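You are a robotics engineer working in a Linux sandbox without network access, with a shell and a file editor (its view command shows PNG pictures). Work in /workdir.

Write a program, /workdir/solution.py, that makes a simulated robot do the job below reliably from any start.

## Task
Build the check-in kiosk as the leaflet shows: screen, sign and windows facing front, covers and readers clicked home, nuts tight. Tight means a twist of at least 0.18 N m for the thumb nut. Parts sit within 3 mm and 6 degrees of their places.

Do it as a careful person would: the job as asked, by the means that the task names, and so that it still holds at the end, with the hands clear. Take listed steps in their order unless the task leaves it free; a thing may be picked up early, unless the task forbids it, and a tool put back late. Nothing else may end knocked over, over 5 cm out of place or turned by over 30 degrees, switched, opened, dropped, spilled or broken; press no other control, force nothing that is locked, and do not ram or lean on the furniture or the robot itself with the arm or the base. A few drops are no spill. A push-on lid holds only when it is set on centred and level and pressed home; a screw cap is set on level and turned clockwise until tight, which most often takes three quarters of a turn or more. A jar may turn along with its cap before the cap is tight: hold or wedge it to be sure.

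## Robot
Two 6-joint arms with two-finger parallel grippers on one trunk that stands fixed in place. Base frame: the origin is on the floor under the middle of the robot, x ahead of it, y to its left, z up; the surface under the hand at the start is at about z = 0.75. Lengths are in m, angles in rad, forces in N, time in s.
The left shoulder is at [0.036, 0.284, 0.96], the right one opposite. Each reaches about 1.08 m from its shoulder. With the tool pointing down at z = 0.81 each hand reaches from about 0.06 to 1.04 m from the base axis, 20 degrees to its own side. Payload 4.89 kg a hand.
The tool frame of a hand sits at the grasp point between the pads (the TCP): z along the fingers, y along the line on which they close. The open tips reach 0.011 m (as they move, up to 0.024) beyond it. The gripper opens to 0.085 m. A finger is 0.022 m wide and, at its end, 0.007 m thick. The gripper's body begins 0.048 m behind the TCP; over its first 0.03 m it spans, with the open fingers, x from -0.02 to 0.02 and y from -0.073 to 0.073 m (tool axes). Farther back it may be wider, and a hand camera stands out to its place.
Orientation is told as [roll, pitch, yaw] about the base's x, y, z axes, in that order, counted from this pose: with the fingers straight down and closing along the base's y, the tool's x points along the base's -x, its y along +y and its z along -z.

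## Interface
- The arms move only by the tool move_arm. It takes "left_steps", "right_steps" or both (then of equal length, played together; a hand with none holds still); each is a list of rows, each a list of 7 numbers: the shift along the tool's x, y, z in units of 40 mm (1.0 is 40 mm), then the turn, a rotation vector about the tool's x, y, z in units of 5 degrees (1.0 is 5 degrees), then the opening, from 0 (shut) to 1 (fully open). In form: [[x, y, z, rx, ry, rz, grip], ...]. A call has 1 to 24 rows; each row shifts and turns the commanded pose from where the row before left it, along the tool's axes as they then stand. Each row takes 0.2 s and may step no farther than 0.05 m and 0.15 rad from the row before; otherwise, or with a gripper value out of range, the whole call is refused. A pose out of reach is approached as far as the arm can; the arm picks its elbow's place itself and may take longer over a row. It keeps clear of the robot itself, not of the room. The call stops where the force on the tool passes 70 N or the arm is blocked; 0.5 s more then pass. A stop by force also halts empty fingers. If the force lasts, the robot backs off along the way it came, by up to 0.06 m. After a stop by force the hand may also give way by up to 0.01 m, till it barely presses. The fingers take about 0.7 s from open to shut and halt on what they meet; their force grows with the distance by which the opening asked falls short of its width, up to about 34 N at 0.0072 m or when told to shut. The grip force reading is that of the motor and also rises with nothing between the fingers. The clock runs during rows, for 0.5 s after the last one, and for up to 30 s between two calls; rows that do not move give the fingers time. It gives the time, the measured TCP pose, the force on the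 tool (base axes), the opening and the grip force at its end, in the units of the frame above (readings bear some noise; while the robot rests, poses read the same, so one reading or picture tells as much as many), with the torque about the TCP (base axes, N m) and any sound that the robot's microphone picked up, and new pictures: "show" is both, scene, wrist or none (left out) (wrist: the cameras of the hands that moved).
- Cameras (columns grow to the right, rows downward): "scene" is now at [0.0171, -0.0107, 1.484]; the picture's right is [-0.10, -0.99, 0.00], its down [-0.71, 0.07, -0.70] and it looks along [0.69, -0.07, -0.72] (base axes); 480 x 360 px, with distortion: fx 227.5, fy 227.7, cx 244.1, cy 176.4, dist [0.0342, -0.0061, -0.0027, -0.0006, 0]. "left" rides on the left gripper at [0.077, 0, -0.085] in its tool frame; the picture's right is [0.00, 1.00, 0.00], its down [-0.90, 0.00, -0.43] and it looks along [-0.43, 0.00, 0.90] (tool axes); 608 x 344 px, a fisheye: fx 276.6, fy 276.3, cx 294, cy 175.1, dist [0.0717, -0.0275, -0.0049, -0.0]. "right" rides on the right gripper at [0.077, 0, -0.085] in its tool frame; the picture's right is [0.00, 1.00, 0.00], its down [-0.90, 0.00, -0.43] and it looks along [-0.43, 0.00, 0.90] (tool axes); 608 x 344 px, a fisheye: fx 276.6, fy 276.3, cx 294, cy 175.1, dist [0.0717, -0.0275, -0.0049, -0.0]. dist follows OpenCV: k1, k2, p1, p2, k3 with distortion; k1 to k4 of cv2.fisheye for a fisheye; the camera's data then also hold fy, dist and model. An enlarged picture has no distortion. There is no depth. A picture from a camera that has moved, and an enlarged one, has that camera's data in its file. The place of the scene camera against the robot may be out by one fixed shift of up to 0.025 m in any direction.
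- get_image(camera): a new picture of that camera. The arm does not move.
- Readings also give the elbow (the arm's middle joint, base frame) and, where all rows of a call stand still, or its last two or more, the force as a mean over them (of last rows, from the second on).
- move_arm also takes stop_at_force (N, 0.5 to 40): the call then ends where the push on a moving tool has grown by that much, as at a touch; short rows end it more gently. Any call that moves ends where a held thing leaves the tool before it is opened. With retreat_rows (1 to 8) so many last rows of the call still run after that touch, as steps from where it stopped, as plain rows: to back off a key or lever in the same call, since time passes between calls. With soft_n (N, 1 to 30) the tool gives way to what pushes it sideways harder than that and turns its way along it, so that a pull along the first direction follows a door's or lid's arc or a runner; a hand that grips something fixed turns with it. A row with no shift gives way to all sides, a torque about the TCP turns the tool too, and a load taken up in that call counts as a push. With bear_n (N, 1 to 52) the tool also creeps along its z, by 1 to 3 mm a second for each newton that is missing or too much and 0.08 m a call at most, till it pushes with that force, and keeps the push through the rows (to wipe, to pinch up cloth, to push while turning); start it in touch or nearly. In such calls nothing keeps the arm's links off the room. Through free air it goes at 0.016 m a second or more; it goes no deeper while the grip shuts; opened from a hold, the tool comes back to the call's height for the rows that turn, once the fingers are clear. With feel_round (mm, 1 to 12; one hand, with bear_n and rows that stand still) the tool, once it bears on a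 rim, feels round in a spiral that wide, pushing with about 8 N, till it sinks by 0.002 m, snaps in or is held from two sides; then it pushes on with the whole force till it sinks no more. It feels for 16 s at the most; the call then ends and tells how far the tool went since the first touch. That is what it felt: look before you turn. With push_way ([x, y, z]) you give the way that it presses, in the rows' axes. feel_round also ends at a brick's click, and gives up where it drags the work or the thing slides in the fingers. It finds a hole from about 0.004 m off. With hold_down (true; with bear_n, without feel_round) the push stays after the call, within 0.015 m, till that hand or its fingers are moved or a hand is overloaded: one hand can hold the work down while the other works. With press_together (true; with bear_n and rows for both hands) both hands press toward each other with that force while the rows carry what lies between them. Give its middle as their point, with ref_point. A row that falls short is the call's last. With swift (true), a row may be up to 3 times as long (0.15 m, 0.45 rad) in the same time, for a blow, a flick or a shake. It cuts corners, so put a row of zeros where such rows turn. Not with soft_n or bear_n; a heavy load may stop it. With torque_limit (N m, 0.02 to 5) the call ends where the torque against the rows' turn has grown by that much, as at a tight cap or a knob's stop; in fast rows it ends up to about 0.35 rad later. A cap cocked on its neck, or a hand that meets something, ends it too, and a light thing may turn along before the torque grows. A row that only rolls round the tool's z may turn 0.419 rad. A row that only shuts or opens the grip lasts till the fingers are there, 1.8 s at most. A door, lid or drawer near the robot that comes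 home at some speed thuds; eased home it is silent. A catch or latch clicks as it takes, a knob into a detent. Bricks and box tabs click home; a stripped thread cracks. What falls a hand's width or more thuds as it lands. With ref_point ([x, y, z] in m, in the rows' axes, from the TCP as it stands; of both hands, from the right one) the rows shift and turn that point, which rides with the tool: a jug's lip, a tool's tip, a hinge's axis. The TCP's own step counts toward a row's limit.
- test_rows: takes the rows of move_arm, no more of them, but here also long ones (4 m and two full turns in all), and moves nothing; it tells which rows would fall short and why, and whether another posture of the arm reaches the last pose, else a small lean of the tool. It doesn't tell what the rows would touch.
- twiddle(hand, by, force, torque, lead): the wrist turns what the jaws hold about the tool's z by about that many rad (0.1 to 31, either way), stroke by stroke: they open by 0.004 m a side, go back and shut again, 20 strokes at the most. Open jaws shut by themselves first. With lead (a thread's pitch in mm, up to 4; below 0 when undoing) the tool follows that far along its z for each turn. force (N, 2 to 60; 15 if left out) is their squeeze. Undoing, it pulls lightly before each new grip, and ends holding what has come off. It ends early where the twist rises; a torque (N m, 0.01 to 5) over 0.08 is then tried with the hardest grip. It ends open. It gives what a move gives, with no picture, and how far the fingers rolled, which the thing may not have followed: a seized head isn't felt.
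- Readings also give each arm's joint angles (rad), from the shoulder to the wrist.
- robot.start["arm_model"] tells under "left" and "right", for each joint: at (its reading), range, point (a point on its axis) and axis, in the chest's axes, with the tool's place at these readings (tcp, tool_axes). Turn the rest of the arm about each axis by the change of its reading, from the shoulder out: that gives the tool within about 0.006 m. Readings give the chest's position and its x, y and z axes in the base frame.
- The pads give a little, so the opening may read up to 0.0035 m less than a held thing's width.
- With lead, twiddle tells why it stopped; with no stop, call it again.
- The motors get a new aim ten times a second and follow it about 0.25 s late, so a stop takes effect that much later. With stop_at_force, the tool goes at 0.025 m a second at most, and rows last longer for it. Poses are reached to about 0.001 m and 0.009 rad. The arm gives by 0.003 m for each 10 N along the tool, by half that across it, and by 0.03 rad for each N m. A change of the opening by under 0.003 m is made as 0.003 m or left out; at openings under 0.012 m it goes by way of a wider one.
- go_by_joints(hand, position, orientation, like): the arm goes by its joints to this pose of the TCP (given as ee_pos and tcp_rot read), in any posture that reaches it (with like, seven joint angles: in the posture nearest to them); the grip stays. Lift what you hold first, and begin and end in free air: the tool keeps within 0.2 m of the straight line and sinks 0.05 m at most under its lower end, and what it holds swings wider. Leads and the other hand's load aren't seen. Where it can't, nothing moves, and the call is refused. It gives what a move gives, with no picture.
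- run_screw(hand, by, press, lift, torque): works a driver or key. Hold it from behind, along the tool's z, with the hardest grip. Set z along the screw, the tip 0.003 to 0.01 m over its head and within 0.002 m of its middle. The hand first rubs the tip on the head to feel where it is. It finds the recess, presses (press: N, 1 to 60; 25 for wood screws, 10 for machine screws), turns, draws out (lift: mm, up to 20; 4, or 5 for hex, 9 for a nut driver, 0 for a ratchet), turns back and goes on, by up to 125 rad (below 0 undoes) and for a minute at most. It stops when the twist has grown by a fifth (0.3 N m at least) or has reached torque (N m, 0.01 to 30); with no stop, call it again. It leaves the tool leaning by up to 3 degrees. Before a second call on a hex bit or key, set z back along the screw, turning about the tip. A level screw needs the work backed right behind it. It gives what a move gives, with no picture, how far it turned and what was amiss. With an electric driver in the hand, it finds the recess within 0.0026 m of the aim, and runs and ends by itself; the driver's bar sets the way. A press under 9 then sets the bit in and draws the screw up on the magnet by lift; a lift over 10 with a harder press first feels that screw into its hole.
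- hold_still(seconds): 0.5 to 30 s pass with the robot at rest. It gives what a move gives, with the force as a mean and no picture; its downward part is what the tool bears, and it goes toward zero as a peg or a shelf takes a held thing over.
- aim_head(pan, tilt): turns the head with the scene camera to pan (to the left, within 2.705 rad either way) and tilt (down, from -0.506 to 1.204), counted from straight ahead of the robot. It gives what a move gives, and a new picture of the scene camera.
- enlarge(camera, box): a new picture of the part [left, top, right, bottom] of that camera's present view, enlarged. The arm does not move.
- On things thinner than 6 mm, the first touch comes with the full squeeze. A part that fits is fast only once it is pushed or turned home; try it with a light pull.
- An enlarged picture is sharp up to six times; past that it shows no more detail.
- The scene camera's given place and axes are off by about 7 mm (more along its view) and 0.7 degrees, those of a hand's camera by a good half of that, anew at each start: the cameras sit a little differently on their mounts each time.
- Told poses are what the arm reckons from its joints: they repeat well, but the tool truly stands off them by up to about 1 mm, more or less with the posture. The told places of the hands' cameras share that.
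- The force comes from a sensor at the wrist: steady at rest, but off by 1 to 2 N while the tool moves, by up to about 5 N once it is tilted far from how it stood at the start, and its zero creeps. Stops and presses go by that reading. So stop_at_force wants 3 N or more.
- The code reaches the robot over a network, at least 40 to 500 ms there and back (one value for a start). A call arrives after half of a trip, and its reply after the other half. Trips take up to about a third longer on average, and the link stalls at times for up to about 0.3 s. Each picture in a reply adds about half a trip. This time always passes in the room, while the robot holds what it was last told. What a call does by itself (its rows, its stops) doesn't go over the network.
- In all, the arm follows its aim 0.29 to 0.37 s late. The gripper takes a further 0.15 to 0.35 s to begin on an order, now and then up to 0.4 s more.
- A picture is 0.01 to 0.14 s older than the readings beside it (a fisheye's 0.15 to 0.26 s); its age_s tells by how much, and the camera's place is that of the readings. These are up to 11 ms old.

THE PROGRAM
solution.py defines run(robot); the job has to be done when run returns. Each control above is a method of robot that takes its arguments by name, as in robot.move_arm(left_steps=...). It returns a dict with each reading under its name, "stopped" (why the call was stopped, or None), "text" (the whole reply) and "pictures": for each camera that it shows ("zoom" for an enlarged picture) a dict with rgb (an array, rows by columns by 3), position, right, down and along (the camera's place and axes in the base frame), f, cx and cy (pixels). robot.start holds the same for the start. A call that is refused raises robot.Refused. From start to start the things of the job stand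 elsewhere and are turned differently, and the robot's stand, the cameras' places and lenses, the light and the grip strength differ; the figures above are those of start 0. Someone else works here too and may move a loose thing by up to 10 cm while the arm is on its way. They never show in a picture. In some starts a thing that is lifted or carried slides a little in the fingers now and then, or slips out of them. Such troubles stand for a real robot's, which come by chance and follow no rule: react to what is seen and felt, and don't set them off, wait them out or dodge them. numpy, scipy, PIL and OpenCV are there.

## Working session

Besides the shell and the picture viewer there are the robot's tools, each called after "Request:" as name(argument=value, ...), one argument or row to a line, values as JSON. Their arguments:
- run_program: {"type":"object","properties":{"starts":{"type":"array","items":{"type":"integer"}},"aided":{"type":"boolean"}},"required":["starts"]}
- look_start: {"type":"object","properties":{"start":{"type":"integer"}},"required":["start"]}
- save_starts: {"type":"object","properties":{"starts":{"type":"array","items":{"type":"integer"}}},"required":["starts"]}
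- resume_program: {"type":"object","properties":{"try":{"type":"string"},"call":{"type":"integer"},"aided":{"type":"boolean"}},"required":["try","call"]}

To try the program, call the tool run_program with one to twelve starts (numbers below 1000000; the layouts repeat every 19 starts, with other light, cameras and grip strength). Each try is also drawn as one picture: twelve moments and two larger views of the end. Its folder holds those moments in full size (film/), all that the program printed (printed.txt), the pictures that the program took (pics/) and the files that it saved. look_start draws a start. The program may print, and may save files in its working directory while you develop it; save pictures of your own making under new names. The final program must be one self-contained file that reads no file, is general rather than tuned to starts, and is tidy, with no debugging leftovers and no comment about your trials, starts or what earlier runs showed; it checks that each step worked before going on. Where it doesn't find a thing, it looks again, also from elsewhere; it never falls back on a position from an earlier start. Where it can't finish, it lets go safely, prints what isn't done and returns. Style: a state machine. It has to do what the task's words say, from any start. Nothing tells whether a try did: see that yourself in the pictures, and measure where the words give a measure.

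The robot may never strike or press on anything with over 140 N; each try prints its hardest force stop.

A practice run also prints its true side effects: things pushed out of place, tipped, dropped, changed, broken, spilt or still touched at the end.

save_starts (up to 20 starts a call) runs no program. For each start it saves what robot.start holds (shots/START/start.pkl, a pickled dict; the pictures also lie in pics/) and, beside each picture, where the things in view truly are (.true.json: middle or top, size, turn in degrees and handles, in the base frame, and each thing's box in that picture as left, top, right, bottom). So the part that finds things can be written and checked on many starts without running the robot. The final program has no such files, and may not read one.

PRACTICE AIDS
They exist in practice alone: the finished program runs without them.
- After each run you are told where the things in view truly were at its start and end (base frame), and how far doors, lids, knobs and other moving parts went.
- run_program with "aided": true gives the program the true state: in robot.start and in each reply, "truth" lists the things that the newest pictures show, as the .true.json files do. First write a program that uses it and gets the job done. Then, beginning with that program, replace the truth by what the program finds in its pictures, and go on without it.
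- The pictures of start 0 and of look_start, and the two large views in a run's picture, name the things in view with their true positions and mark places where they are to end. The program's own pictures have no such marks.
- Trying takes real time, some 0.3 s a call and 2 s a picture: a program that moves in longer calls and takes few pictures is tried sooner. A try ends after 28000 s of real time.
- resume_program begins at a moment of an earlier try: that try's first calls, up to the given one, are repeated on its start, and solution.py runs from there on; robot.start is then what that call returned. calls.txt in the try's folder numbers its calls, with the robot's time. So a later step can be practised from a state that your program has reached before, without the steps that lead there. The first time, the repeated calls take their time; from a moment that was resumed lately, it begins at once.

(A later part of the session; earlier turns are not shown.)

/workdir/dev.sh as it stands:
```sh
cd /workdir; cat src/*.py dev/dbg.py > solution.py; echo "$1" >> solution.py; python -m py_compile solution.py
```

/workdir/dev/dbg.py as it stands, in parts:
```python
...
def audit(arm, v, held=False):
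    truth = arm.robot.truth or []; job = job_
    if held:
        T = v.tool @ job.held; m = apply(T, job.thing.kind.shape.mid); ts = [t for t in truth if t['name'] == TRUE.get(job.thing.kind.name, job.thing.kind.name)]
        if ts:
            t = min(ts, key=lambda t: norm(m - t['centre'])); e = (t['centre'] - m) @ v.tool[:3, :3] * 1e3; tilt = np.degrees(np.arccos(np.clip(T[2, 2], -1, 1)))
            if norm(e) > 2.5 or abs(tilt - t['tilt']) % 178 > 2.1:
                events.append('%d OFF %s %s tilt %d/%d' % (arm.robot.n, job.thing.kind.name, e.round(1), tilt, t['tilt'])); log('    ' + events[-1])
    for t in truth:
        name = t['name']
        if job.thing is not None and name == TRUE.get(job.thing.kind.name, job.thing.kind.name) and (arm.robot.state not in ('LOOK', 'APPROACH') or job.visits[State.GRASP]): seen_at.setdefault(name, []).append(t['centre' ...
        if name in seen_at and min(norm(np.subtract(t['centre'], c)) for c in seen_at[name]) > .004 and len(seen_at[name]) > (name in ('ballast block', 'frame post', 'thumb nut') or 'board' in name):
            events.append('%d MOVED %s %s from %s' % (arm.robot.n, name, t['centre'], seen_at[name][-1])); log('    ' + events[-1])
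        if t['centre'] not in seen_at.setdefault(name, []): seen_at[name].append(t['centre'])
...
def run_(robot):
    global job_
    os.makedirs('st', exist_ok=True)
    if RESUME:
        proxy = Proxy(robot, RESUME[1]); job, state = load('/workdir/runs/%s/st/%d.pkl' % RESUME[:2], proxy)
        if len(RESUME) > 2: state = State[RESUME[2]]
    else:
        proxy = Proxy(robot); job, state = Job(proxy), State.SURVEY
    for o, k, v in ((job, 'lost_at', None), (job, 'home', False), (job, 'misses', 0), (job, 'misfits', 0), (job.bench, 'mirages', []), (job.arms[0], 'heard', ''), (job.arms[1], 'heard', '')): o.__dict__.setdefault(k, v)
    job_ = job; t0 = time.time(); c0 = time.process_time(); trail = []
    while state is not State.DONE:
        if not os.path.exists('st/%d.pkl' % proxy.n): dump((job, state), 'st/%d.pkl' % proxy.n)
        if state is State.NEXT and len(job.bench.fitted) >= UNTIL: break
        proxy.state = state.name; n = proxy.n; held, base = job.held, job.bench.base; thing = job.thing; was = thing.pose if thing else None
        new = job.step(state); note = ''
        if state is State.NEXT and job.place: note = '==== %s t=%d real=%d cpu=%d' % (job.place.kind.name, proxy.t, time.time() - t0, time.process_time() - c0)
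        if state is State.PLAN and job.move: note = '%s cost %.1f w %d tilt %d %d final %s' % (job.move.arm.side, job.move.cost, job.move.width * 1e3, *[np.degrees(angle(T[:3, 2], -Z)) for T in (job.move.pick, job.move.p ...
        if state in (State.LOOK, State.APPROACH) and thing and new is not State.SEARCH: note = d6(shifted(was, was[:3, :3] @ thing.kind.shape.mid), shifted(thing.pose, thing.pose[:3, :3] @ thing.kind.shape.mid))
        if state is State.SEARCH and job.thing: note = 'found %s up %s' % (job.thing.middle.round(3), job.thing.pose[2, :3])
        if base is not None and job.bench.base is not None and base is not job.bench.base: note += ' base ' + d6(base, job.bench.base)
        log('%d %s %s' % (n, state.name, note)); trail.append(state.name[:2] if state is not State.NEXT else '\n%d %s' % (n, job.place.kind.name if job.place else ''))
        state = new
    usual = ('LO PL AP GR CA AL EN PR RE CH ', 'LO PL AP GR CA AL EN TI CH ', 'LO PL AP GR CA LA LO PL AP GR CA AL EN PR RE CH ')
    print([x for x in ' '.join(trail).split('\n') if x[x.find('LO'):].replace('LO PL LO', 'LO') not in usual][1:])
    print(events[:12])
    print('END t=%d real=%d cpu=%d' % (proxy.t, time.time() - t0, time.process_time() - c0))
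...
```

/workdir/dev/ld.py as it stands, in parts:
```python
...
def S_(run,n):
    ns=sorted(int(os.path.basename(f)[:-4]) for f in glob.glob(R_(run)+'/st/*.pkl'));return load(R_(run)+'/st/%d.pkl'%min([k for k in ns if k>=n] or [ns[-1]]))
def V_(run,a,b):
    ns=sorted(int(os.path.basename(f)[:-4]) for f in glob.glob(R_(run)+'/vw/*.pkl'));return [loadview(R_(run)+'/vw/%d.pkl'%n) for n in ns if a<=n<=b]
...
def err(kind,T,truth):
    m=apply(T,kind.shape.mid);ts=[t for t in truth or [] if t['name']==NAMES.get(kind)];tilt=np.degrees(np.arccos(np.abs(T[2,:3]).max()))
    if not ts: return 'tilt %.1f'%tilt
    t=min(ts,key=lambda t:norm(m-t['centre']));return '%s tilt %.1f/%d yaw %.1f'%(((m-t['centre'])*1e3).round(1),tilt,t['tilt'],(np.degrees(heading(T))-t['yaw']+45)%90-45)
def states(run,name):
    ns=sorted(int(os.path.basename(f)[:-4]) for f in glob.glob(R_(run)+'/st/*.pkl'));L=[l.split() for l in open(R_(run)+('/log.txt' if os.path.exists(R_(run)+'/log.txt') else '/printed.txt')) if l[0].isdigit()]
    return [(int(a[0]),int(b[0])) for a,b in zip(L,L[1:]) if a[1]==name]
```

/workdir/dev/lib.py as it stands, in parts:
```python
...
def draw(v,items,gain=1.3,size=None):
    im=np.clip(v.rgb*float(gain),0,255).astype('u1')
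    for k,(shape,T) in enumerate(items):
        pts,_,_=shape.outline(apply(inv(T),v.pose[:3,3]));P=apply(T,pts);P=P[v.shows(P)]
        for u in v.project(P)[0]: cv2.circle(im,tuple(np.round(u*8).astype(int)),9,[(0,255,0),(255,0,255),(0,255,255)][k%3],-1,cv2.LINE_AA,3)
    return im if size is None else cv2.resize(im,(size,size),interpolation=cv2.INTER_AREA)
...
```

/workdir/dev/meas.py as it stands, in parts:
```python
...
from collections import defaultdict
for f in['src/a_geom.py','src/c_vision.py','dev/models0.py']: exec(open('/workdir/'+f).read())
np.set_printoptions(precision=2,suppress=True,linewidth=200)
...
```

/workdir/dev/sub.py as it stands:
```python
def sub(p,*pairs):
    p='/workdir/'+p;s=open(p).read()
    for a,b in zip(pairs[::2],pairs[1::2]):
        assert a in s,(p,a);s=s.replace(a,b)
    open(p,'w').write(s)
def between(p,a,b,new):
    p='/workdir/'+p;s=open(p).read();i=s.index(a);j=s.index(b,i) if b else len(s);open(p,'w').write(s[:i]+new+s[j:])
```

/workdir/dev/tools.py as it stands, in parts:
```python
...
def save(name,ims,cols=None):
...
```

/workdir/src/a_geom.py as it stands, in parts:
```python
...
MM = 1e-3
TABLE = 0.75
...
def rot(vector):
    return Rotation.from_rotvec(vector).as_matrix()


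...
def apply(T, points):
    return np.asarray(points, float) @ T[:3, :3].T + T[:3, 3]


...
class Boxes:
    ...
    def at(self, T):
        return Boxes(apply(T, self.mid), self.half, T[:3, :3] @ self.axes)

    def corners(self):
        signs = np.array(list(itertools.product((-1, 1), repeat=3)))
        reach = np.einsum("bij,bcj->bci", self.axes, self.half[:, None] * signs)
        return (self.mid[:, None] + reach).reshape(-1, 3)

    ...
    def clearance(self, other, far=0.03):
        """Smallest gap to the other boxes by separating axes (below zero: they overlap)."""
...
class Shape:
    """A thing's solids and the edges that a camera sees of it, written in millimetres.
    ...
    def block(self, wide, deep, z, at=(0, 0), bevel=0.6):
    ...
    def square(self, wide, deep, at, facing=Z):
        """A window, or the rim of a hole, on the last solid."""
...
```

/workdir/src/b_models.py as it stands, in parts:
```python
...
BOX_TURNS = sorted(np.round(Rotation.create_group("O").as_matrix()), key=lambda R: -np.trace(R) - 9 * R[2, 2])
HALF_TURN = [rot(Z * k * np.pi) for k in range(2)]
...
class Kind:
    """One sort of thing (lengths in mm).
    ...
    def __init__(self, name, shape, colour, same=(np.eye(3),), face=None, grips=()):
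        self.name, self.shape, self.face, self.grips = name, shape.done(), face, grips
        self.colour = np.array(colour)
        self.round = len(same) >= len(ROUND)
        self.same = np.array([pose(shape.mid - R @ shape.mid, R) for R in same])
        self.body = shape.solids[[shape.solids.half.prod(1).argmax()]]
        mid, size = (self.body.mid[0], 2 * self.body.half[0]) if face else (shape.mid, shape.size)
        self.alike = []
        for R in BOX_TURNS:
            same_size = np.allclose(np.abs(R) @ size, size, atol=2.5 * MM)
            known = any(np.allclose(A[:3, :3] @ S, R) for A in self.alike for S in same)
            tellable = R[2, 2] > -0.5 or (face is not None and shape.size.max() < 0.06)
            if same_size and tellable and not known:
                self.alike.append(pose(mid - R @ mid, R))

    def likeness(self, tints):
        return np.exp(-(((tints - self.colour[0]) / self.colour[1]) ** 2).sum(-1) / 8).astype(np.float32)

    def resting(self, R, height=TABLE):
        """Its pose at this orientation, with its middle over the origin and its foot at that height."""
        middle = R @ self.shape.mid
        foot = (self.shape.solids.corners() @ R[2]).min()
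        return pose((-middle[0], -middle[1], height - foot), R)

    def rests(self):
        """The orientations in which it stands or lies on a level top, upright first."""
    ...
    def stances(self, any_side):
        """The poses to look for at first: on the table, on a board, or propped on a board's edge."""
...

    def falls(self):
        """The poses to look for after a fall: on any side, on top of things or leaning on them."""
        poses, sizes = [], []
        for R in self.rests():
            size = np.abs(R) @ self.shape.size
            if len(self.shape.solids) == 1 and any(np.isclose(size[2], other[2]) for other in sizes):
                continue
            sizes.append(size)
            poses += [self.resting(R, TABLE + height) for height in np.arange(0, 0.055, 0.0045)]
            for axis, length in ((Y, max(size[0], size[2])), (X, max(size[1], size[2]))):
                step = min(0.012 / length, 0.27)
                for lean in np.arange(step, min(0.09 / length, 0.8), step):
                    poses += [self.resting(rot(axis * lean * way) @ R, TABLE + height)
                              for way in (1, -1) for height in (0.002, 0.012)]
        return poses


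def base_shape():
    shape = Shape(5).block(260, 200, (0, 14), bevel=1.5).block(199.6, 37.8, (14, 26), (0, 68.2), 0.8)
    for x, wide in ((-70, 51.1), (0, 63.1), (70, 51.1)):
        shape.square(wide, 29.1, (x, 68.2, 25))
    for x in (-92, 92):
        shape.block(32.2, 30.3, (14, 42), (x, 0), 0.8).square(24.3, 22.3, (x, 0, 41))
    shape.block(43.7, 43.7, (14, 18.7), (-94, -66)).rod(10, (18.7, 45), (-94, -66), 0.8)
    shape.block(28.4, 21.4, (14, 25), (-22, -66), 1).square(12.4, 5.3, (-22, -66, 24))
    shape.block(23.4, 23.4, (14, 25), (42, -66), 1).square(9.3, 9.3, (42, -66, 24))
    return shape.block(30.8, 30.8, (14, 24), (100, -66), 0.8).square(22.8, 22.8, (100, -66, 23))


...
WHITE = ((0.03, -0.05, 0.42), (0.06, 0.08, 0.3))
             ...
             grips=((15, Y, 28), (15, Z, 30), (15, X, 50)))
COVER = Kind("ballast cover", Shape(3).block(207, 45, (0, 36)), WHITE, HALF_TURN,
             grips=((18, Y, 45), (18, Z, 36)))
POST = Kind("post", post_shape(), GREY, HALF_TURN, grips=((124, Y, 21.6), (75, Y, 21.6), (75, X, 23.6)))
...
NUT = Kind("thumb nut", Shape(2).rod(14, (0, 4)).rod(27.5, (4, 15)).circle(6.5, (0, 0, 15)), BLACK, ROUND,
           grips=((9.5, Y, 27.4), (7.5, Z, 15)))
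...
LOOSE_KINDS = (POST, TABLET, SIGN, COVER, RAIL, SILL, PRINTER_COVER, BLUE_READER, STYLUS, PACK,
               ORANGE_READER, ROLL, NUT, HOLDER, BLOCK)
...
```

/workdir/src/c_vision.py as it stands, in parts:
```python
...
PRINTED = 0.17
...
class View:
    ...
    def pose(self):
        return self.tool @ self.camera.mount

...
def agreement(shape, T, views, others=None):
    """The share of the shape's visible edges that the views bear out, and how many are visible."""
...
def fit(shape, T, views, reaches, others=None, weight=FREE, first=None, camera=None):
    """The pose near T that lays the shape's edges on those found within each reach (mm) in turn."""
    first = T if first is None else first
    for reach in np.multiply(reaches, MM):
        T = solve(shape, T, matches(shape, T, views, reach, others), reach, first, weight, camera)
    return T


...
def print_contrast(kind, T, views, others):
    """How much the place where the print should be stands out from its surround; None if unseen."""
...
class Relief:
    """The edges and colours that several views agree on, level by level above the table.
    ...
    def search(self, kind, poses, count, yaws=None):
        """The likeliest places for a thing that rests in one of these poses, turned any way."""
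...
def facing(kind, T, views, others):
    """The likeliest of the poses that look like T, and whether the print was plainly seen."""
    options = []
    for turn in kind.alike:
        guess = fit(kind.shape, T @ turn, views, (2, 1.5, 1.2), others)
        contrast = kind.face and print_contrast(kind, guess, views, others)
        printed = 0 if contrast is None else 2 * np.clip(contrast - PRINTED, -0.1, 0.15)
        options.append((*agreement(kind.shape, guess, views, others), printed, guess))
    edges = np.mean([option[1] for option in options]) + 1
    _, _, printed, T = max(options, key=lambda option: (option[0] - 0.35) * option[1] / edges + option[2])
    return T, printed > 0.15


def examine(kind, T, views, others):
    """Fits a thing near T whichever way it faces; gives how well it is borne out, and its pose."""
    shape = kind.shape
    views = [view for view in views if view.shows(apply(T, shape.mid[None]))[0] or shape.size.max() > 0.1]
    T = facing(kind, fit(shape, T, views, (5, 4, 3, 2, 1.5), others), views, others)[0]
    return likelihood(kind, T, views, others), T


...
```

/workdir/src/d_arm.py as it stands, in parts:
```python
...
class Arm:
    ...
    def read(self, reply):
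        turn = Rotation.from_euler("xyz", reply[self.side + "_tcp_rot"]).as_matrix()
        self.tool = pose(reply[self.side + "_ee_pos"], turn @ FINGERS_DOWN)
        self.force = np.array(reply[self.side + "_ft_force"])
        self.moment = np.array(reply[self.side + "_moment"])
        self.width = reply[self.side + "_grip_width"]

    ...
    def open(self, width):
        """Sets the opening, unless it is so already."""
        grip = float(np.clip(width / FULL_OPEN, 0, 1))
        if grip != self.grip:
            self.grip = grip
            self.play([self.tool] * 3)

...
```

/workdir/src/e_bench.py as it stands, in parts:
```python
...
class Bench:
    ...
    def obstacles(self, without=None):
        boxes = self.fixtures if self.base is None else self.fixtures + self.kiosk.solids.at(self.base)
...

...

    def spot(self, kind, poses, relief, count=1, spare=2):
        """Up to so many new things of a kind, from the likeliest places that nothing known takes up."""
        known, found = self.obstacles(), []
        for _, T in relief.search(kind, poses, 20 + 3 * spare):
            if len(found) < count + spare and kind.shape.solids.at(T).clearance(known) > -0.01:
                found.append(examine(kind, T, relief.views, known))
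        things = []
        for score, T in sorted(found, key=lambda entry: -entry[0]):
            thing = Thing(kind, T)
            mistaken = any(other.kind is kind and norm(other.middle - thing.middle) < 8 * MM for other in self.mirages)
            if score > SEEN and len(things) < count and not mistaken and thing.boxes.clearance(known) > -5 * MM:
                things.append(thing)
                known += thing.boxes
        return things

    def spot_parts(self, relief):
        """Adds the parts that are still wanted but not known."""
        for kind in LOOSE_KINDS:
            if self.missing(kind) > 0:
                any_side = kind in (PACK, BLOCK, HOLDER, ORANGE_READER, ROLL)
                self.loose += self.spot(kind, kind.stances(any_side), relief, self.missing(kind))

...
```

```bash
cd /workdir; cat > /tmp/p.py <<'EOF'
exec(open('/workdir/dev/sub.py').read())
between('src/b_models.py','        mid, size = (self.body','    def likeness','''        core = shape.solids[(2 * shape.solids.half[:, 0] > 0.7 * shape.size[0])].corners()
        mid, size = (core.min(0) + core.max(0)) / 2, np.ptp(core, axis=0)
        self.alike = []
        for R in BOX_TURNS:
            known = any(np.allclose(A[:3, :3] @ S, R) for A in self.alike for S in same)
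            if np.allclose(np.abs(R) @ size, size, atol=2.5 * MM) and not known:
                self.alike.append(pose(mid - R @ mid, R))

''')
between('src/b_models.py','    def falls(self):','def base_shape','''    def falls(self):
        """The poses to look for after a fall, a list for each side: on top of things or leaning on them."""
        groups = {}
        for R in self.rests():
            size = np.abs(R) @ self.shape.size
            poses = [self.resting(R, TABLE + height) for height in np.arange(0, 0.055, 0.0045)]
            for axis, length in ((Y, max(size[0], size[2])), (X, max(size[1], size[2]))):
                step = min(0.012 / length, 0.27)
                for lean in np.arange(step, min(0.09 / length, 0.8), step):
                    poses += [self.resting(rot(axis * lean * way) @ R, TABLE + height)
                              for way in (1, -1) for height in (0.002, 0.012)]
            groups.setdefault(np.abs(R[2]).argmax() if len(self.shape.solids) == 1 else tuple(R[2]), poses)
        return list(groups.values())


''')
sub('src/b_models.py','''COVER = Kind("ballast cover", Shape(3).block(207, 45, (0, 36)), WHITE, HALF_TURN,
             grips=''','''COVER = Kind("ballast cover", Shape(3).block(207, 45, (0, 36)).square(201, 39, (0, 0, 1), -Z), WHITE, HALF_TURN,
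             grips=''')
sub('src/e_bench.py','def spot(self, kind, poses, relief','def spot(self, kind, groups, relief','''        for _, T in relief.search(kind, poses, 20 + 3 * spare):
            if len(found) < count + spare and kind.shape.solids.at(T).clearance(known) > -0.01:
                found.append(examine(kind, T, relief.views, known))
''','''        for poses in groups:
            free = (T for _, T in relief.search(kind, poses, 20) if kind.shape.solids.at(T).clearance(known) > -0.01)
            found += [examine(kind, T, relief.views, known) for T in itertools.islice(free, count + spare)]
''','self.spot(kind, kind.stances(any_side), relief','self.spot(kind, [kind.stances(any_side)], relief')
sub('src/g_task.py','spare=8','spare=3')
sub('src/c_vision.py','''        printed = 0 if contrast is None else 2 * np.clip(contrast - PRINTED, -0.1, 0.15)
        options.append((*agreement(kind.shape, guess, views, others), printed, guess))
    edges = np.mean([option[1] for option in options]) + 1
    _, _, printed, T = max(options, key=lambda option: (option[0] - 0.35) * option[1] / edges + option[2])
    return T, printed > 0.15
''','''        printed = 0 if contrast is None else np.interp(contrast - PRINTED, (-0.1, 0.15, 1), (-0.2, 0.3, 0.6))
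        options.append((*agreement(kind.shape, guess, views, others), printed, guess))
    edges = np.mean([option[1] for option in options]) + 1

    def merit(option):
        share, count, printed, guess = option
        return (share - 0.35) * count / edges + printed + 0.015 * guess[2, 2]

    _, _, printed, T = max(options, key=merit)
    return T, printed > 0.15
''')
EOF
python /tmp/p.py; cat > /tmp/t.py <<'EOF'
exec(open('/workdir/dev/ld.py').read())
print([(k.name,len(k.alike),[len(g) for g in k.falls()]) for k in LOOSE_KINDS])
for r,a,b_,kind in (('019_start3',274,301,POST),('019_start0',407,427,NUT)):
    job,_=S_(r,b_);V=V_(r,a,b_);b=job.bench;b.mirages=[]
    if job.thing: b.loose.remove(job.thing)
    m=np.mean([v.tool[:3,3] for v in V],0);t=time.time();R=Relief(V,m[:2]-.24,m[:2]+.24,b.obstacles());known=b.obstacles()
    for P in kind.falls():
      for s,T in R.search(kind,P,2):
        sc,T2=examine(kind,T,V,known)
        print('  ',round(s),apply(T,kind.shape.mid),T[2,:3].round(1),round(kind.shape.solids.at(T).clearance(known),3),round(sc,2),err(kind,T2,sum([v.truth for v in V],[])))
# facing margins on the LOOK views
for st in (0,2,3,7):
    r='019_start%d'%st
    for a,b_ in states(r,'LOOK'):
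        job,_=S_(r,b_);k=job.thing.kind;V=job.views;o=job.bench.obstacles(job.thing)
        if len(k.alike)<2: continue
        op=[]
        for A in k.alike:
            g=fit(k.shape,job.thing.pose@A,V,(2,1.5,1.2),o);c=k.face and print_contrast(k,g,V,o);op.append((*agreement(k.shape,g,V,o),c))
        e=np.mean([x[1] for x in op])+1;m=[(x[0]-.35)*x[1]/e+(0 if x[2] is None else np.interp(x[2]-PRINTED,(-.1,.15,1),(-.2,.3,.6))) for x in op]
        print(k.name[:7],'%.2f'%(m[0]-max(m[1:])),end='; ')
    print()
EOF
OMP_NUM_THREADS=1 python /tmp/t.py
```

```text
[('post', 4, [69, 49, 49, 69]), ('tablet', 4, [65, 65]), ('sign', 4, [49, 49]), ('ballast cover', 2, [53, 53]), ('rail', 2, [49, 49, 49]), ('sill', 1, [49, 49]), ('printer cover', 8, [37, 37, 37]), ('blue reader', 4, [37, 33, 33, 33, 33, 37]), ('stylus', 1, [61, 45]), ('power pack', 2, [37, 37, 45]), ('orange reader', 8, [37, 33, 33, 33, 33, 37]), ('label roll', 1, [29, 29]), ('thumb nut', 2, [29, 29, 29]), ('stylus holder', 2, [29, 29]), ('ballast block', 2, [33, 33, 37])]
   103 [ 0.713 -0.007  0.849] [-0.1  0.   1. ] -0.002 0.56 [-0.6  0.8  0.1] tilt 1.2/0 yaw -1.2
   101 [ 0.661 -0.113  0.848] [0.  0.3 1. ] -0.009 0.18 [ -53.6 -102.5   -2.4] tilt 16.8/0 yaw -42.0
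   137 [0.521 0.133 0.766] [-0.3  1.   0. ] -0.015 0.33 [-238.1   91.9  -85.2] tilt 16.2/0 yaw 10.3
   136 [0.521 0.111 0.766] [-0.3  1.   0. ] -0.015 0.31 [-194.7  121.9  -86.8] tilt 13.8/0 yaw -22.2
   159 [ 0.779 -0.025  0.793] [-1.  0.  0.] -0.003 0.3 [ 64.8 -15.5 -59.4] tilt 2.4/0 yaw -29.5
   155 [ 0.775 -0.047  0.793] [-1.  0.  0.] -0.003 0.29 [ 64.  -13.6 -59.3] tilt 2.2/0 yaw 3.7
   125 [ 0.899 -0.169  0.847] [ 0.  -0.2 -1. ] -0.003 0.23 [ 185.2 -157.7   -1.3] tilt 12.5/0 yaw -13.2
   120 [ 0.873 -0.159  0.847] [ 0.  -0.2 -1. ] 0.012 0.08 [ 163.4 -147.9   12.9] tilt 14.1/0 yaw -18.9
   119 [ 0.566 -0.343  0.766] [0. 0. 1.] -0.0 0.36 [-1.3  5.7 -5.6] tilt 13.5/90 yaw -16.6
   95 [ 0.554 -0.423  0.775] [0. 0. 1.] -0.007 0.72 [-0.4  0.3  1.2] tilt 1.8/0 yaw 21.3
   136 [ 0.566 -0.341  0.773] [0. 1. 0.] -0.0 0.66 [-0.3  0.   0.5] tilt 8.7/90 yaw 3.1
   132 [ 0.58  -0.155  0.766] [0.  1.  0.3] -0.009 0.28 [ 12.8 192.1 -10.6] tilt 12.0/90 yaw -3.3
   118 [ 0.566 -0.343  0.773] [-0.3  0.  -1. ] 0.003 0.33 [-1.   3.5 -3.1] tilt 4.7/90 yaw -7.3
   117 [ 0.556 -0.423  0.776] [ 0.  0. -1.] -0.007 0.72 [-0.3  0.2  1. ] tilt 1.7/0 yaw 9.6
power p 0.21; power p 0.13; ballast 0.22; ballast 0.23; ballast 0.21; post 0.17; post 0.16; post 0.14; tablet 0.47; rail 0.39; thumb n 0.17; thumb n 0.06; thumb n 0.17; thumb n 0.16; sign 0.31; stylus  0.01; stylus  0.41; orange  0.11; orange  0.16; blue re 0.24; printer 0.44; 
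power p 0.25; ballast 0.19; ballast 0.22; ballast 0.18; post 0.18; post 0.18; tablet 0.24; rail 0.36; thumb n 0.19; thumb n 0.18; thumb n 0.18; sign 0.26; stylus  0.65; orange  0.09; orange  0.15; blue re 0.22; printer 0.42; 
power p 0.31; power p 0.21; ballast 0.10; ballast 0.27; ballast 0.20; post 0.18; post 0.15; 
power p 0.37; ballast 0.13; ballast 0.21; ballast 0.18; post 0.17; post 0.13; tablet 0.47; rail 0.42; thumb n 0.18; thumb n 0.19; thumb n 0.19; sign 0.32; stylus  0.64; orange  0.09; orange  0.14; blue re 0.21; printer 0.44; 
```

```bash
cd /workdir; grep -m1 "NEXT" runs/019_start2/log.txt; ./dev.sh 'RESUME=("019_start2",102);UNTIL=10'
```

```text
102 NEXT ==== power pack t=172 real=201 cpu=69
```

Request:
resume_program(
  try="019_start2",
  call=102,
  aided=true,
)

```text
start 2: the program ran to its end; ended at 1054 s after 306 calls; force stops 0; side effects: none; picture: runs/020_start2/film.png
truly, at the start (base frame, m): kiosk base middle [0.74, -0.025, 0.772], turned 178.0 degrees; ballast block middle [0.595, -0.483, 0.765], turned -115.0 degrees; ballast block middle [0.557, -0.146, 0.765], turned -51.0 degrees; power pack middle [0.715, -0.52, 0.765], turned 134.0 degrees; frame post middle [0.763, 0.37, 0.845], turned -90.0 degrees; frame post middle [0.764, 0.179, 0.845], turned -90.0 degrees; tablet sill middle [0.648, 0.274, 0.767], turned -90.0 degrees; check-in tablet middle [0.828, 0.275, 0.811], turned -90.0 degrees; frame rail middle [0.702, 0.274, 0.769], turned -90.0 degrees; header sign middle [0.763, 0.275, 0.782], turned -90.0 degrees; label roll middle [0.645, -0.172, 0.764], turned 16.0 degrees; stylus holder middle [0.853, -0.275, 0.779], turned -123.0 degrees; stylus middle [0.817, -0.237, 0.806], turned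 -90.0 degrees; ballast cover middle [0.583, 0.274, 0.777], turned -90.0 degrees; thumb nut middle [0.593, -0.272, 0.766], turned -90.0 degrees; thumb nut middle [0.587, -0.346, 0.766], turned 77.0 degrees
truly, at the end (base frame, m): kiosk base middle [0.74, -0.025, 0.772], turned 178.0 degrees; ballast block middle [0.668, -0.092, 0.779], turned 179.0 degrees; ballast block middle [0.808, -0.095, 0.779], turned -1.0 degrees; power pack middle [0.738, -0.094, 0.779], turned 178.0 degrees; frame post middle [0.648, -0.023, 0.85], turned 178.0 degrees; frame post middle [0.832, -0.028, 0.85], turned -2.0 degrees; tablet sill middle [0.741, -0.026, 0.8], turned -2.0 degrees; check-in tablet middle [0.739, -0.025, 0.86], turned 179.0 degrees; frame rail middle [0.739, -0.026, 0.924], turned -1.0 degrees; header sign middle [0.763, 0.274, 0.782], turned -90.0 degrees; label roll middle [0.645, -0.172, 0.764], turned 16.0 degrees; stylus holder middle [0.853, -0.275, 0.779], turned -123.0 degrees; stylus middle [0.817, -0.237, 0.806], turned -90.0 degrees; ballast cover middle [0.738, -0.093, 0.782], turned -1.0 degrees; thumb nut middle [0.832, -0.028, 0.933], turned -91.0 degrees; thumb nut middle [0.587, -0.346, 0.766], turned 77.0 degrees
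['373 thumb nut LO PL AP GR CA AL EN TI CH']
['395 OFF thumb nut [-0.6  0.2  0.7] tilt 0/3']
END t=1053 real=436 cpu=43
```

```bash
cd /workdir; grep -h "====\|follow\|in_place\|#" runs/020_start2/log.txt | grep -v "bear_n=[0-9]* h\|stop_at_force=8" | cut -c1-150; ls runs/020_start2/vw | sort -n | tr '\n' ' '
```

```text
102 NEXT ==== power pack t=0 real=0 cpu=0
    follow 0.72>0.81/123 0.64>0.78/113 [-0.  -0.7 -0.6] [ 0.1 -0.   0.2] kiosk 0.83/334 0.85/228
    follow 0.81>0.87/123 0.74>0.71/121 [-0.2  0.3  0.1] [-0.1  0.2 -0.1] kiosk 0.67/160 0.82/230
    #124 move  h=9.8 F=[-0.7 -0.3  2. ] M=[-0.02  0.09  0.  ] w=62.0  
    in_place True [ 0.4 -0.4  0.4] [-0.3  0.4 -0.2]
131 NEXT ==== ballast block t=238 real=27 cpu=3
    follow 0.37>0.68/85 0.26>0.75/129 [ 0.2 -0.   7.2] [-0.   0.3  0.3] kiosk 0.77/344 0.81/254
    follow 0.60>0.66/85 0.71>0.75/129 [ 0.1 -0.1  0.3] [0.  0.9 0.2] kiosk 0.76/80 0.80/251
    #153 move  h=7.8 F=[ 0.1  0.  -3.5] M=[ 0.    0.18 -0.03] w=28.0  
    in_place True [-0.1 -0.6 -0.2] [ 0.1 -0.   0.6]
161 NEXT ==== ballast block t=310 real=62 cpu=7
    follow 0.50>0.68/86 0.51>0.75/129 [-0.3 -0.4 -1. ] [-0.   1.3  0.2] kiosk 0.79/322 0.78/209
    follow 0.71>0.71/86 0.73>0.74/129 [-0.  -0.1 -0. ] [-0.  -0.2  0. ] kiosk 0.71/109 0.74/208
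    #184 move  h=8.1 F=[ 2.2  0.7 -2.9] M=[-0.12  0.32  0.01] w=28.0  
    in_place True [0.4 0.  0.1] [-0.2 -0.9  0.6]
191 NEXT ==== ballast cover t=378 real=99 cpu=10
    follow 0.76>0.83/59 0.79>0.80/223 [-0.   0.1  0.1] [ 0.1 -0.2  0.1] kiosk 0.86/233 0.76/543
    follow 0.84>0.84/57 0.86>0.86/219 [ 0.1 -0.  -0.1] [ 0.  -0.1  0. ] kiosk 0.85/212 0.77/501
    #214 move  h=26.4 F=[ 0.5 -0.1 -0.9] M=[0.01 0.1  0.02] w=44.8  
    in_place True [0.1 0.2 0.6] [ 0.4 -0.1  0.2]
221 NEXT ==== post t=449 real=138 cpu=14
    follow 0.70>0.75/293 0.44>0.66/260 [ 0.6 -0.1 -0.7] [ 0.3 -0.3 -0.1] kiosk 0.78/290 0.80/570
    follow 0.76>0.77/176 0.61>0.68/259 [ 0.2 -0.1 -0.2] [ 0.2 -0.2  0.2] kiosk 0.71/81 0.80/564
    #243 move  h=24.7 F=[-0.5 -0.3 -1.9] M=[-0.06 -0.02  0.01] w=22.0  
    in_place True [-0.1  0.  -0.3] [-0.2 -0.  -0.5]
250 NEXT ==== post t=522 real=174 cpu=21
    follow 0.67>0.66/291 0.51>0.70/309 [-0.4 -0.3  1. ] [0.2 0.4 0.3] kiosk 0.78/265 0.75/795
    follow 0.69>0.75/202 0.67>0.70/312 [0.3 0.  0.4] [-0.1 -0.2  0.4] kiosk 0.72/75 0.75/779
    #272 move  h=25.0 F=[ 0.5  0.1 -1.9] M=[-0.03  0.06  0.01] w=22.0  
    in_place True [ 0.7  0.1 -1.4] [0.  0.3 0.2]
279 NEXT ==== sill t=589 real=208 cpu=26
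    follow 0.74>0.91/65 0.25>0.72/181 [-0.8  0.1  2.8] [ 0.  -0.6  0. ] kiosk 0.81/305 0.77/644
    follow 0.90>0.91/65 0.76>0.74/180 [-0.   0.   0.3] [ 0.1 -0.  -0. ] kiosk 0.81/298 0.76/660
    #302 move  h=118.6 F=[-0.1  0.1 -0.6] M=[0.01 0.   0.01] w=20.0  
    in_place True [ 0.9  0.  -0.1] [-0.3  0.3  0.2]
310 NEXT ==== tablet t=664 real=243 cpu=30
    follow 0.77>0.84/47 0.66>0.90/185 [ 0.2  0.6 -0.8] [-0.4 -0.1 -0. ] kiosk 0.77/455 0.73/621
    follow 0.85>0.85/47 0.86>0.90/219 [ 0.  -0.3  0.1] [ 0.  -0.1  0.2] kiosk 0.81/417 0.75/634
    #335 move  h=102.1 F=[ 0.   0.5 -2.8] M=[0.01 0.02 0.01] w=8.8  
    in_place True [-0.5  0.5 -0.6] [ 0.1  0.1 -0.1]
343 NEXT ==== rail t=741 real=282 cpu=35
    follow 0.86>0.86/218 0.44>0.74/330 [-0.2  0.2 -0.9] [-0.   0.3 -0.2] kiosk 0.71/331 0.74/558
    follow 0.87>0.86/218 0.75>0.76/314 [-0.2  0.1 -0. ] [-0.1 -0.   0. ] kiosk 0.77/322 0.75/577
    #366 move  h=18.5 F=[ 0.3 -0.5 -0.4] M=[0.07 0.05 0.02] w=24.0  
    in_place True [-0.2 -0.7  0. ] [ 0.2 -0.  -0.2]
373 NEXT ==== thumb nut t=812 real=316 cpu=40
    follow 0.64>0.71/55 0.32>0.60/55 [ 0.  -0.1 -0.8] [-0.   2.6 -0. ] kiosk 0.79/371 0.75/107
    follow 0.65>0.75/55 0.59>0.62/54 [ 0.2 -0.3 -0.1] [-0.  -0.2  0. ] kiosk 0.72/125 0.72/115
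    #397 move  h=6.4 F=[ 1.  -1.7  1.1] M=[0.04 0.3  0.04] w=27.2  
    #398 move  h=5.6 F=[ 1.4 -1.3  0.2] M=[0.17 0.19 0.  ] w=38.0  
    #399 move  h=5.9 F=[ 1.  -1.5  0.2] M=[0.21 0.14 0.  ] w=38.0  
    #400 move  h=6.0 F=[ 0.9 -1.2  0.5] M=[ 0.22  0.13 -0.01] w=27.2  
    #401 twid by=31 h=4.4 F=[ 1.1 -0.2  0.7] M=[0.   0.12 0.02] w=40.8  
    #402 twid by=31 h=2.3 F=[2.1 0.  0.7] M=[-0.01  0.29  0.03] w=38.8  
    #403 twid by=31 h=1.6 F=[ 0.7 -0.3  0.4] M=[0.05 0.07 0.05] w=38.8 the twist at the wrist rose to the torque asked for 
    #404 move  h=nan F=[ 0.8 -0.6  0.7] M=[0.09 0.07 0.05] w=34.8  
    #405 move  h=nan F=[ 1.3 -0.4  0.1] M=[0.07 0.17 0.02] w=34.8  
    in_place True [-0.1  0.3  0.3] [-0.1 -0.1  0. ]
105.pkl 107.pkl 110.pkl 118.pkl 119.pkl 121.pkl 122.pkl 129.pkl 130.pkl 134.pkl 136.pkl 139.pkl 147.pkl 148.pkl 150.pkl 151.pkl 158.pkl 159.pkl 164.pkl 166.pkl 169.pkl 178.pkl 179.pkl 181.pkl 182.pkl 189.pkl 190.pkl 194.pkl 196.pkl 199.pkl 208.pkl 209.pkl 211.pkl 212.pkl 219.pkl 220.pkl 224.pkl 226.pkl 229.pkl 237.pkl 238.pkl 240.pkl 241.pkl 248.pkl 249.pkl 253.pkl 255.pkl 258.pkl 266.pkl 267.pkl 269.pkl 270.pkl 277.pkl 278.pkl 282.pkl 284.pkl 287.pkl 296.pkl 297.pkl 299.pkl 300.pkl 308.pkl 309.pkl 313.pkl 315.pkl 317.pkl 320.pkl 329.pkl 330.pkl 332.pkl 333.pkl 341.pkl 342.pkl 346.pkl 348.pkl 351.pkl 360.pkl 361.pkl 363.pkl 364.pkl 371.pkl 372.pkl 376.pkl 378.pkl 381.pkl 391.pkl 392.pkl 394.pkl 395.pkl 406.pkl 407.pkl 
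```

```bash
cd /workdir; cat > /tmp/t.py <<'EOF'
exec(open('/workdir/dev/ld.py').read())
r='020_start2';ims=[]
for n in (151,212,300,333,364,395):
    v=V_(r,n,n)[0];job,_=S_(r,n);o=V_(r,n-1,n-1)[0]
    ims.append(draw(v,[(job.thing.kind.shape,o.tool@job.held)],1.4,400))
save('a',ims,3)
EOF
python /tmp/t.py; sed -i "s/'LO PL AP GR CA AL EN TI CH ',/'LO PL AP GR CA AL EN TI CH ',/; s/abs(tilt - t\['tilt'\]) % 178 > 2.1/abs(tilt - t['tilt']) % 176 > 3.6/" dev/dbg.py; ./dev.sh ''
```

```text
(no output)
```

View /workdir/v/a.png

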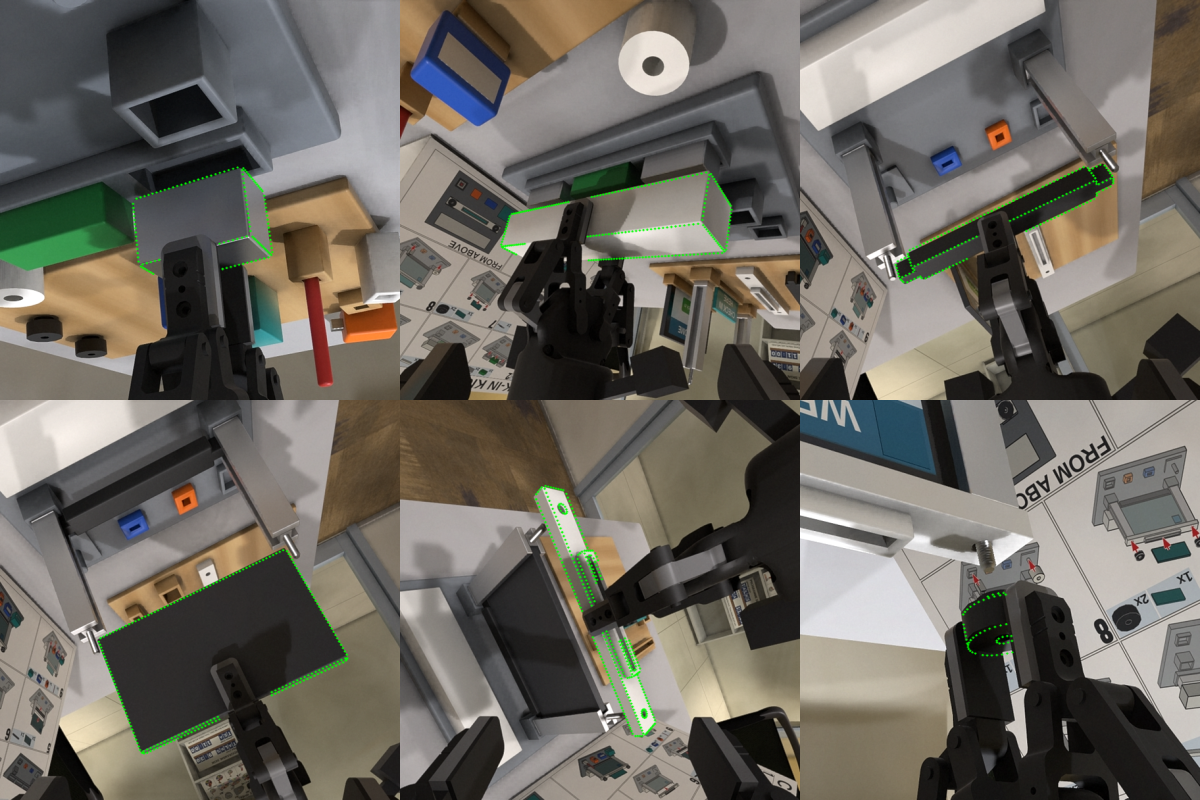

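Request:
run_program(
  starts=[4,5,6,8,9,11,12,15,16,18],
  aided=true,
)

```text
start 4: the simulator could not run this start; take another

start 5: the program did not end by itself; ended at 162 s after 102 calls; force stops 0; side effects: none; picture: runs/021_start5/film.png
truly, at the start (base frame, m): kiosk base middle [0.676, -0.044, 0.772], turned -91.0 degrees; ballast block middle [0.524, -0.084, 0.765], turned -35.0 degrees; ballast block middle [0.487, -0.228, 0.769], turned -85.0 degrees; power pack middle [0.591, -0.516, 0.769], turned -110.0 degrees; frame post middle [0.715, 0.358, 0.845], turned -90.0 degrees; frame post middle [0.715, 0.166, 0.845], turned -90.0 degrees; tablet sill middle [0.585, 0.231, 0.767], turned 92.0 degrees; check-in tablet middle [0.78, 0.262, 0.811], turned -90.0 degrees; frame rail middle [0.649, 0.234, 0.769], turned 82.0 degrees; header sign middle [0.715, 0.262, 0.782], turned -90.0 degrees; label roll middle [0.649, -0.525, 0.764], turned -105.0 degrees; stylus holder middle [0.732, -0.218, 0.77], turned 40.0 degrees; stylus middle [0.767, -0.287, 0.806], turned -90.0 degrees; ballast cover middle [0.535, 0.262, 0.777], turned -90.0 degrees; thumb nut middle [0.543, -0.322, 0.766], turned -90.0 degrees; thumb nut middle [0.533, -0.384, 0.766], turned -60.0 degrees
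truly, at the end (base frame, m): kiosk base middle [0.676, -0.044, 0.772], turned -91.0 degrees; ballast block middle [0.524, -0.084, 0.765], turned -35.0 degrees; ballast block middle [0.487, -0.228, 0.769], turned -85.0 degrees; power pack middle [0.591, -0.516, 0.769], turned -110.0 degrees; frame post middle [0.715, 0.358, 0.845], turned -90.0 degrees; frame post middle [0.715, 0.166, 0.845], turned -90.0 degrees; tablet sill middle [0.585, 0.231, 0.767], turned 92.0 degrees; check-in tablet middle [0.78, 0.262, 0.811], turned -90.0 degrees; frame rail middle [0.649, 0.234, 0.769], turned 82.0 degrees; header sign middle [0.715, 0.262, 0.782], turned -90.0 degrees; label roll middle [0.649, -0.525, 0.764], turned -105.0 degrees; stylus holder middle [0.732, -0.218, 0.77], turned 40.0 degrees; stylus middle [0.767, -0.287, 0.806], turned -90.0 degrees; ballast cover middle [0.535, 0.262, 0.777], turned -90.0 degrees; thumb nut middle [0.543, -0.322, 0.766], turned -90.0 degrees; thumb nut middle [0.533, -0.384, 0.766], turned -60.0 degrees

start 6: the simulator could not run this start; take another

start 8: the program did not end by itself; ended at 140 s after 102 calls; force stops 0; side effects: none; picture: runs/021_start8/film.png
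truly, at the start (base frame, m): kiosk base middle [0.615, -0.027, 0.772], turned 25.0 degrees; ballast block middle [0.592, -0.219, 0.77], turned 78.0 degrees; ballast block middle [0.436, -0.211, 0.765], turned 163.0 degrees; power pack middle [0.461, -0.458, 0.774], turned -165.0 degrees; frame post middle [0.665, 0.358, 0.845], turned -90.0 degrees; frame post middle [0.665, 0.166, 0.845], turned -90.0 degrees; tablet sill middle [0.557, 0.288, 0.767], turned -97.0 degrees; check-in tablet middle [0.73, 0.262, 0.811], turned -90.0 degrees; frame rail middle [0.603, 0.262, 0.769], turned -90.0 degrees; header sign middle [0.665, 0.262, 0.782], turned -90.0 degrees; label roll middle [0.566, -0.476, 0.773], turned -65.0 degrees; stylus holder middle [0.754, -0.225, 0.77], turned 152.0 degrees; stylus middle [0.717, -0.287, 0.806], turned -90.0 degrees; ballast cover middle [0.485, 0.262, 0.777], turned -90.0 degrees; thumb nut middle [0.493, -0.322, 0.766], turned -90.0 degrees; thumb nut middle [0.493, -0.402, 0.766], turned -90.0 degrees
truly, at the end (base frame, m): kiosk base middle [0.615, -0.027, 0.772], turned 25.0 degrees; ballast block middle [0.592, -0.219, 0.77], turned 78.0 degrees; ballast block middle [0.436, -0.211, 0.765], turned 163.0 degrees; power pack middle [0.461, -0.458, 0.774], turned -165.0 degrees; frame post middle [0.665, 0.358, 0.845], turned -90.0 degrees; frame post middle [0.665, 0.166, 0.845], turned -90.0 degrees; tablet sill middle [0.557, 0.288, 0.767], turned -97.0 degrees; check-in tablet middle [0.73, 0.262, 0.811], turned -90.0 degrees; frame rail middle [0.603, 0.262, 0.769], turned -90.0 degrees; header sign middle [0.665, 0.262, 0.782], turned -90.0 degrees; label roll middle [0.566, -0.476, 0.773], turned -65.0 degrees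; stylus holder middle [0.754, -0.225, 0.77], turned 152.0 degrees; stylus middle [0.717, -0.287, 0.806], turned -90.0 degrees; ballast cover middle [0.485, 0.262, 0.777], turned -90.0 degrees; thumb nut middle [0.493, -0.322, 0.766], turned -90.0 degrees; thumb nut middle [0.493, -0.402, 0.766], turned -90.0 degrees

start 9: the simulator could not run this start; take another

start 11: the simulator could not run this start; take another

start 12: the program did not end by itself; ended at 162 s after 102 calls; force stops 0; side effects: none; picture: runs/021_start12/film.png
truly, at the start (base frame, m): kiosk base middle [0.756, 0.057, 0.772], turned 78.0 degrees; ballast block middle [0.518, -0.237, 0.764], turned -112.0 degrees; ballast block middle [0.651, -0.373, 0.774], turned 178.0 degrees; power pack middle [0.526, -0.155, 0.764], turned 101.0 degrees; frame post middle [0.765, 0.458, 0.845], turned -90.0 degrees; frame post middle [0.765, 0.266, 0.845], turned -90.0 degrees; tablet sill middle [0.628, 0.54, 0.758], turned -8.0 degrees; check-in tablet middle [0.83, 0.362, 0.811], turned -90.0 degrees; frame rail middle [0.703, 0.362, 0.769], turned -90.0 degrees; header sign middle [0.765, 0.362, 0.782], turned -90.0 degrees; label roll middle [0.586, -0.441, 0.764], turned -28.0 degrees; stylus holder middle [0.831, -0.373, 0.779], turned 15.0 degrees; stylus middle [0.817, -0.187, 0.806], turned -90.0 degrees; ballast cover middle [0.585, 0.362, 0.777], turned -90.0 degrees; thumb nut middle [0.593, -0.222, 0.766], turned -90.0 degrees; thumb nut middle [0.593, -0.302, 0.766], turned -90.0 degrees
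truly, at the end (base frame, m): kiosk base middle [0.756, 0.057, 0.772], turned 78.0 degrees; ballast block middle [0.518, -0.237, 0.764], turned -112.0 degrees; ballast block middle [0.651, -0.373, 0.774], turned 178.0 degrees; power pack middle [0.526, -0.155, 0.764], turned 101.0 degrees; frame post middle [0.765, 0.458, 0.845], turned -90.0 degrees; frame post middle [0.765, 0.266, 0.845], turned -90.0 degrees; tablet sill middle [0.628, 0.54, 0.758], turned -8.0 degrees; check-in tablet middle [0.83, 0.362, 0.811], turned -90.0 degrees; frame rail middle [0.703, 0.362, 0.769], turned -90.0 degrees; header sign middle [0.765, 0.362, 0.782], turned -90.0 degrees; label roll middle [0.586, -0.441, 0.764], turned -28.0 degrees; stylus holder middle [0.831, -0.373, 0.779], turned 15.0 degrees; stylus middle [0.817, -0.187, 0.806], turned -90.0 degrees; ballast cover middle [0.585, 0.362, 0.777], turned -90.0 degrees; thumb nut middle [0.593, -0.222, 0.766], turned -90.0 degrees; thumb nut middle [0.593, -0.302, 0.766], turned -90.0 degrees

start 15: the program ran to its end; ended at 2416 s after 774 calls; force stops 0; side effects: none; picture: runs/021_start15/film.png
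truly, at the start (base frame, m): kiosk base middle [0.811, -0.116, 0.772], turned -90.0 degrees; ballast block middle [0.674, -0.236, 0.765], turned 83.0 degrees; ballast block middle [0.579, -0.463, 0.77], turned -17.0 degrees; power pack middle [0.672, -0.655, 0.765], turned -35.0 degrees; frame post middle [0.815, 0.258, 0.845], turned -90.0 degrees; frame post middle [0.815, 0.066, 0.845], turned -90.0 degrees; tablet sill middle [0.628, -0.099, 0.758], turned 63.0 degrees; check-in tablet middle [0.88, 0.162, 0.811], turned -90.0 degrees; frame rail middle [0.753, 0.162, 0.769], turned -90.0 degrees; header sign middle [0.815, 0.162, 0.782], turned -90.0 degrees; label roll middle [0.751, -0.612, 0.764], turned 17.0 degrees; stylus holder middle [0.896, -0.324, 0.779], turned 171.0 degrees; stylus middle [0.861, -0.341, 0.806], turned -88.0 degrees; ballast cover middle [0.635, 0.162, 0.777], turned -90.0 degrees; thumb nut middle [0.639, -0.383, 0.766], turned -88.0 degrees; thumb nut middle [0.641, -0.463, 0.766], turned -88.0 degrees
truly, at the end (base frame, m): kiosk base middle [0.811, -0.116, 0.772], turned -90.0 degrees; ballast block middle [0.879, -0.045, 0.779], turned 91.0 degrees; ballast block middle [0.879, -0.185, 0.779], turned 90.0 degrees; frame post middle [0.811, -0.207, 0.85], turned -91.0 degrees; frame post middle [0.811, -0.024, 0.85], turned -90.0 degrees; tablet sill middle [0.811, -0.115, 0.8], turned 90.0 degrees; check-in tablet middle [0.811, -0.115, 0.86], turned -90.0 degrees; frame rail middle [0.812, -0.116, 0.924], turned -90.0 degrees; header sign middle [0.812, -0.116, 0.949], turned -90.0 degrees; label roll middle [0.746, -0.021, 0.783], turned 31.0 degrees; stylus holder middle [0.746, -0.216, 0.784], turned -90.0 degrees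; stylus middle [0.746, -0.216, 0.816], turned 86.0 degrees; ballast cover middle [0.879, -0.116, 0.782], turned -90.0 degrees; thumb nut middle [0.811, -0.024, 0.933], turned -61.0 degrees; thumb nut middle [0.811, -0.207, 0.933], turned 147.0 degrees; printer cover middle [0.745, -0.022, 0.784], turned -90.0 degrees
['542 orange reader LO PL AP GR CA LA LO PL AP GR CA LA LO PL AP GR CA AL EN PR RE CH ', '643 printer cover LO PL AP GR CA CA SE LO PL AP GR CA LA LO PL AP GR CA LA LO PL AP GR CA AL EN PR RE CH ', '773  FI']
[]
END t=2415 real=2107 cpu=245

start 16: the simulator could not run this start; take another

start 18: the program did not end by itself; ended at 161 s after 102 calls; force stops 0; side effects: none; picture: runs/021_start18/film.png
truly, at the start (base frame, m): kiosk base middle [0.582, -0.066, 0.772], turned 71.0 degrees; ballast block middle [0.408, -0.004, 0.765], turned 69.0 degrees; ballast block middle [0.49, -0.404, 0.774], turned -121.0 degrees; power pack middle [0.411, -0.503, 0.764], turned 15.0 degrees; frame post middle [0.615, 0.358, 0.845], turned -90.0 degrees; frame post middle [0.615, 0.166, 0.845], turned -90.0 degrees; tablet sill middle [0.5, 0.262, 0.767], turned -90.0 degrees; check-in tablet middle [0.68, 0.262, 0.811], turned -90.0 degrees; frame rail middle [0.553, 0.262, 0.769], turned -90.0 degrees; header sign middle [0.615, 0.262, 0.782], turned -90.0 degrees; label roll middle [0.556, -0.49, 0.77], turned -173.0 degrees; stylus holder middle [0.8, -0.392, 0.77], turned -139.0 degrees; stylus middle [0.657, -0.282, 0.806], turned -90.0 degrees; ballast cover middle [0.435, 0.262, 0.777], turned -90.0 degrees; thumb nut middle [0.433, -0.319, 0.766], turned -90.0 degrees; thumb nut middle [0.417, -0.401,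 0.766], turned 173.0 degrees
truly, at the end (base frame, m): kiosk base middle [0.582, -0.066, 0.772], turned 71.0 degrees; ballast block middle [0.408, -0.004, 0.765], turned 69.0 degrees; ballast block middle [0.49, -0.404, 0.774], turned -121.0 degrees; power pack middle [0.411, -0.503, 0.764], turned 15.0 degrees; frame post middle [0.615, 0.358, 0.845], turned -90.0 degrees; frame post middle [0.615, 0.166, 0.845], turned -90.0 degrees; tablet sill middle [0.5, 0.262, 0.767], turned -90.0 degrees; check-in tablet middle [0.68, 0.262, 0.811], turned -90.0 degrees; frame rail middle [0.553, 0.262, 0.769], turned -90.0 degrees; header sign middle [0.615, 0.262, 0.782], turned -90.0 degrees; label roll middle [0.556, -0.49, 0.77], turned -173.0 degrees; stylus holder middle [0.8, -0.392, 0.77], turned -139.0 degrees; stylus middle [0.657, -0.282, 0.806], turned -90.0 degrees; ballast cover middle [0.435, 0.262, 0.777], turned -90.0 degrees; thumb nut middle [0.433, -0.319, 0.766], turned -90.0 degrees; thumb nut middle [0.417, -0.401, 0.766], turned 173.0 degrees
```

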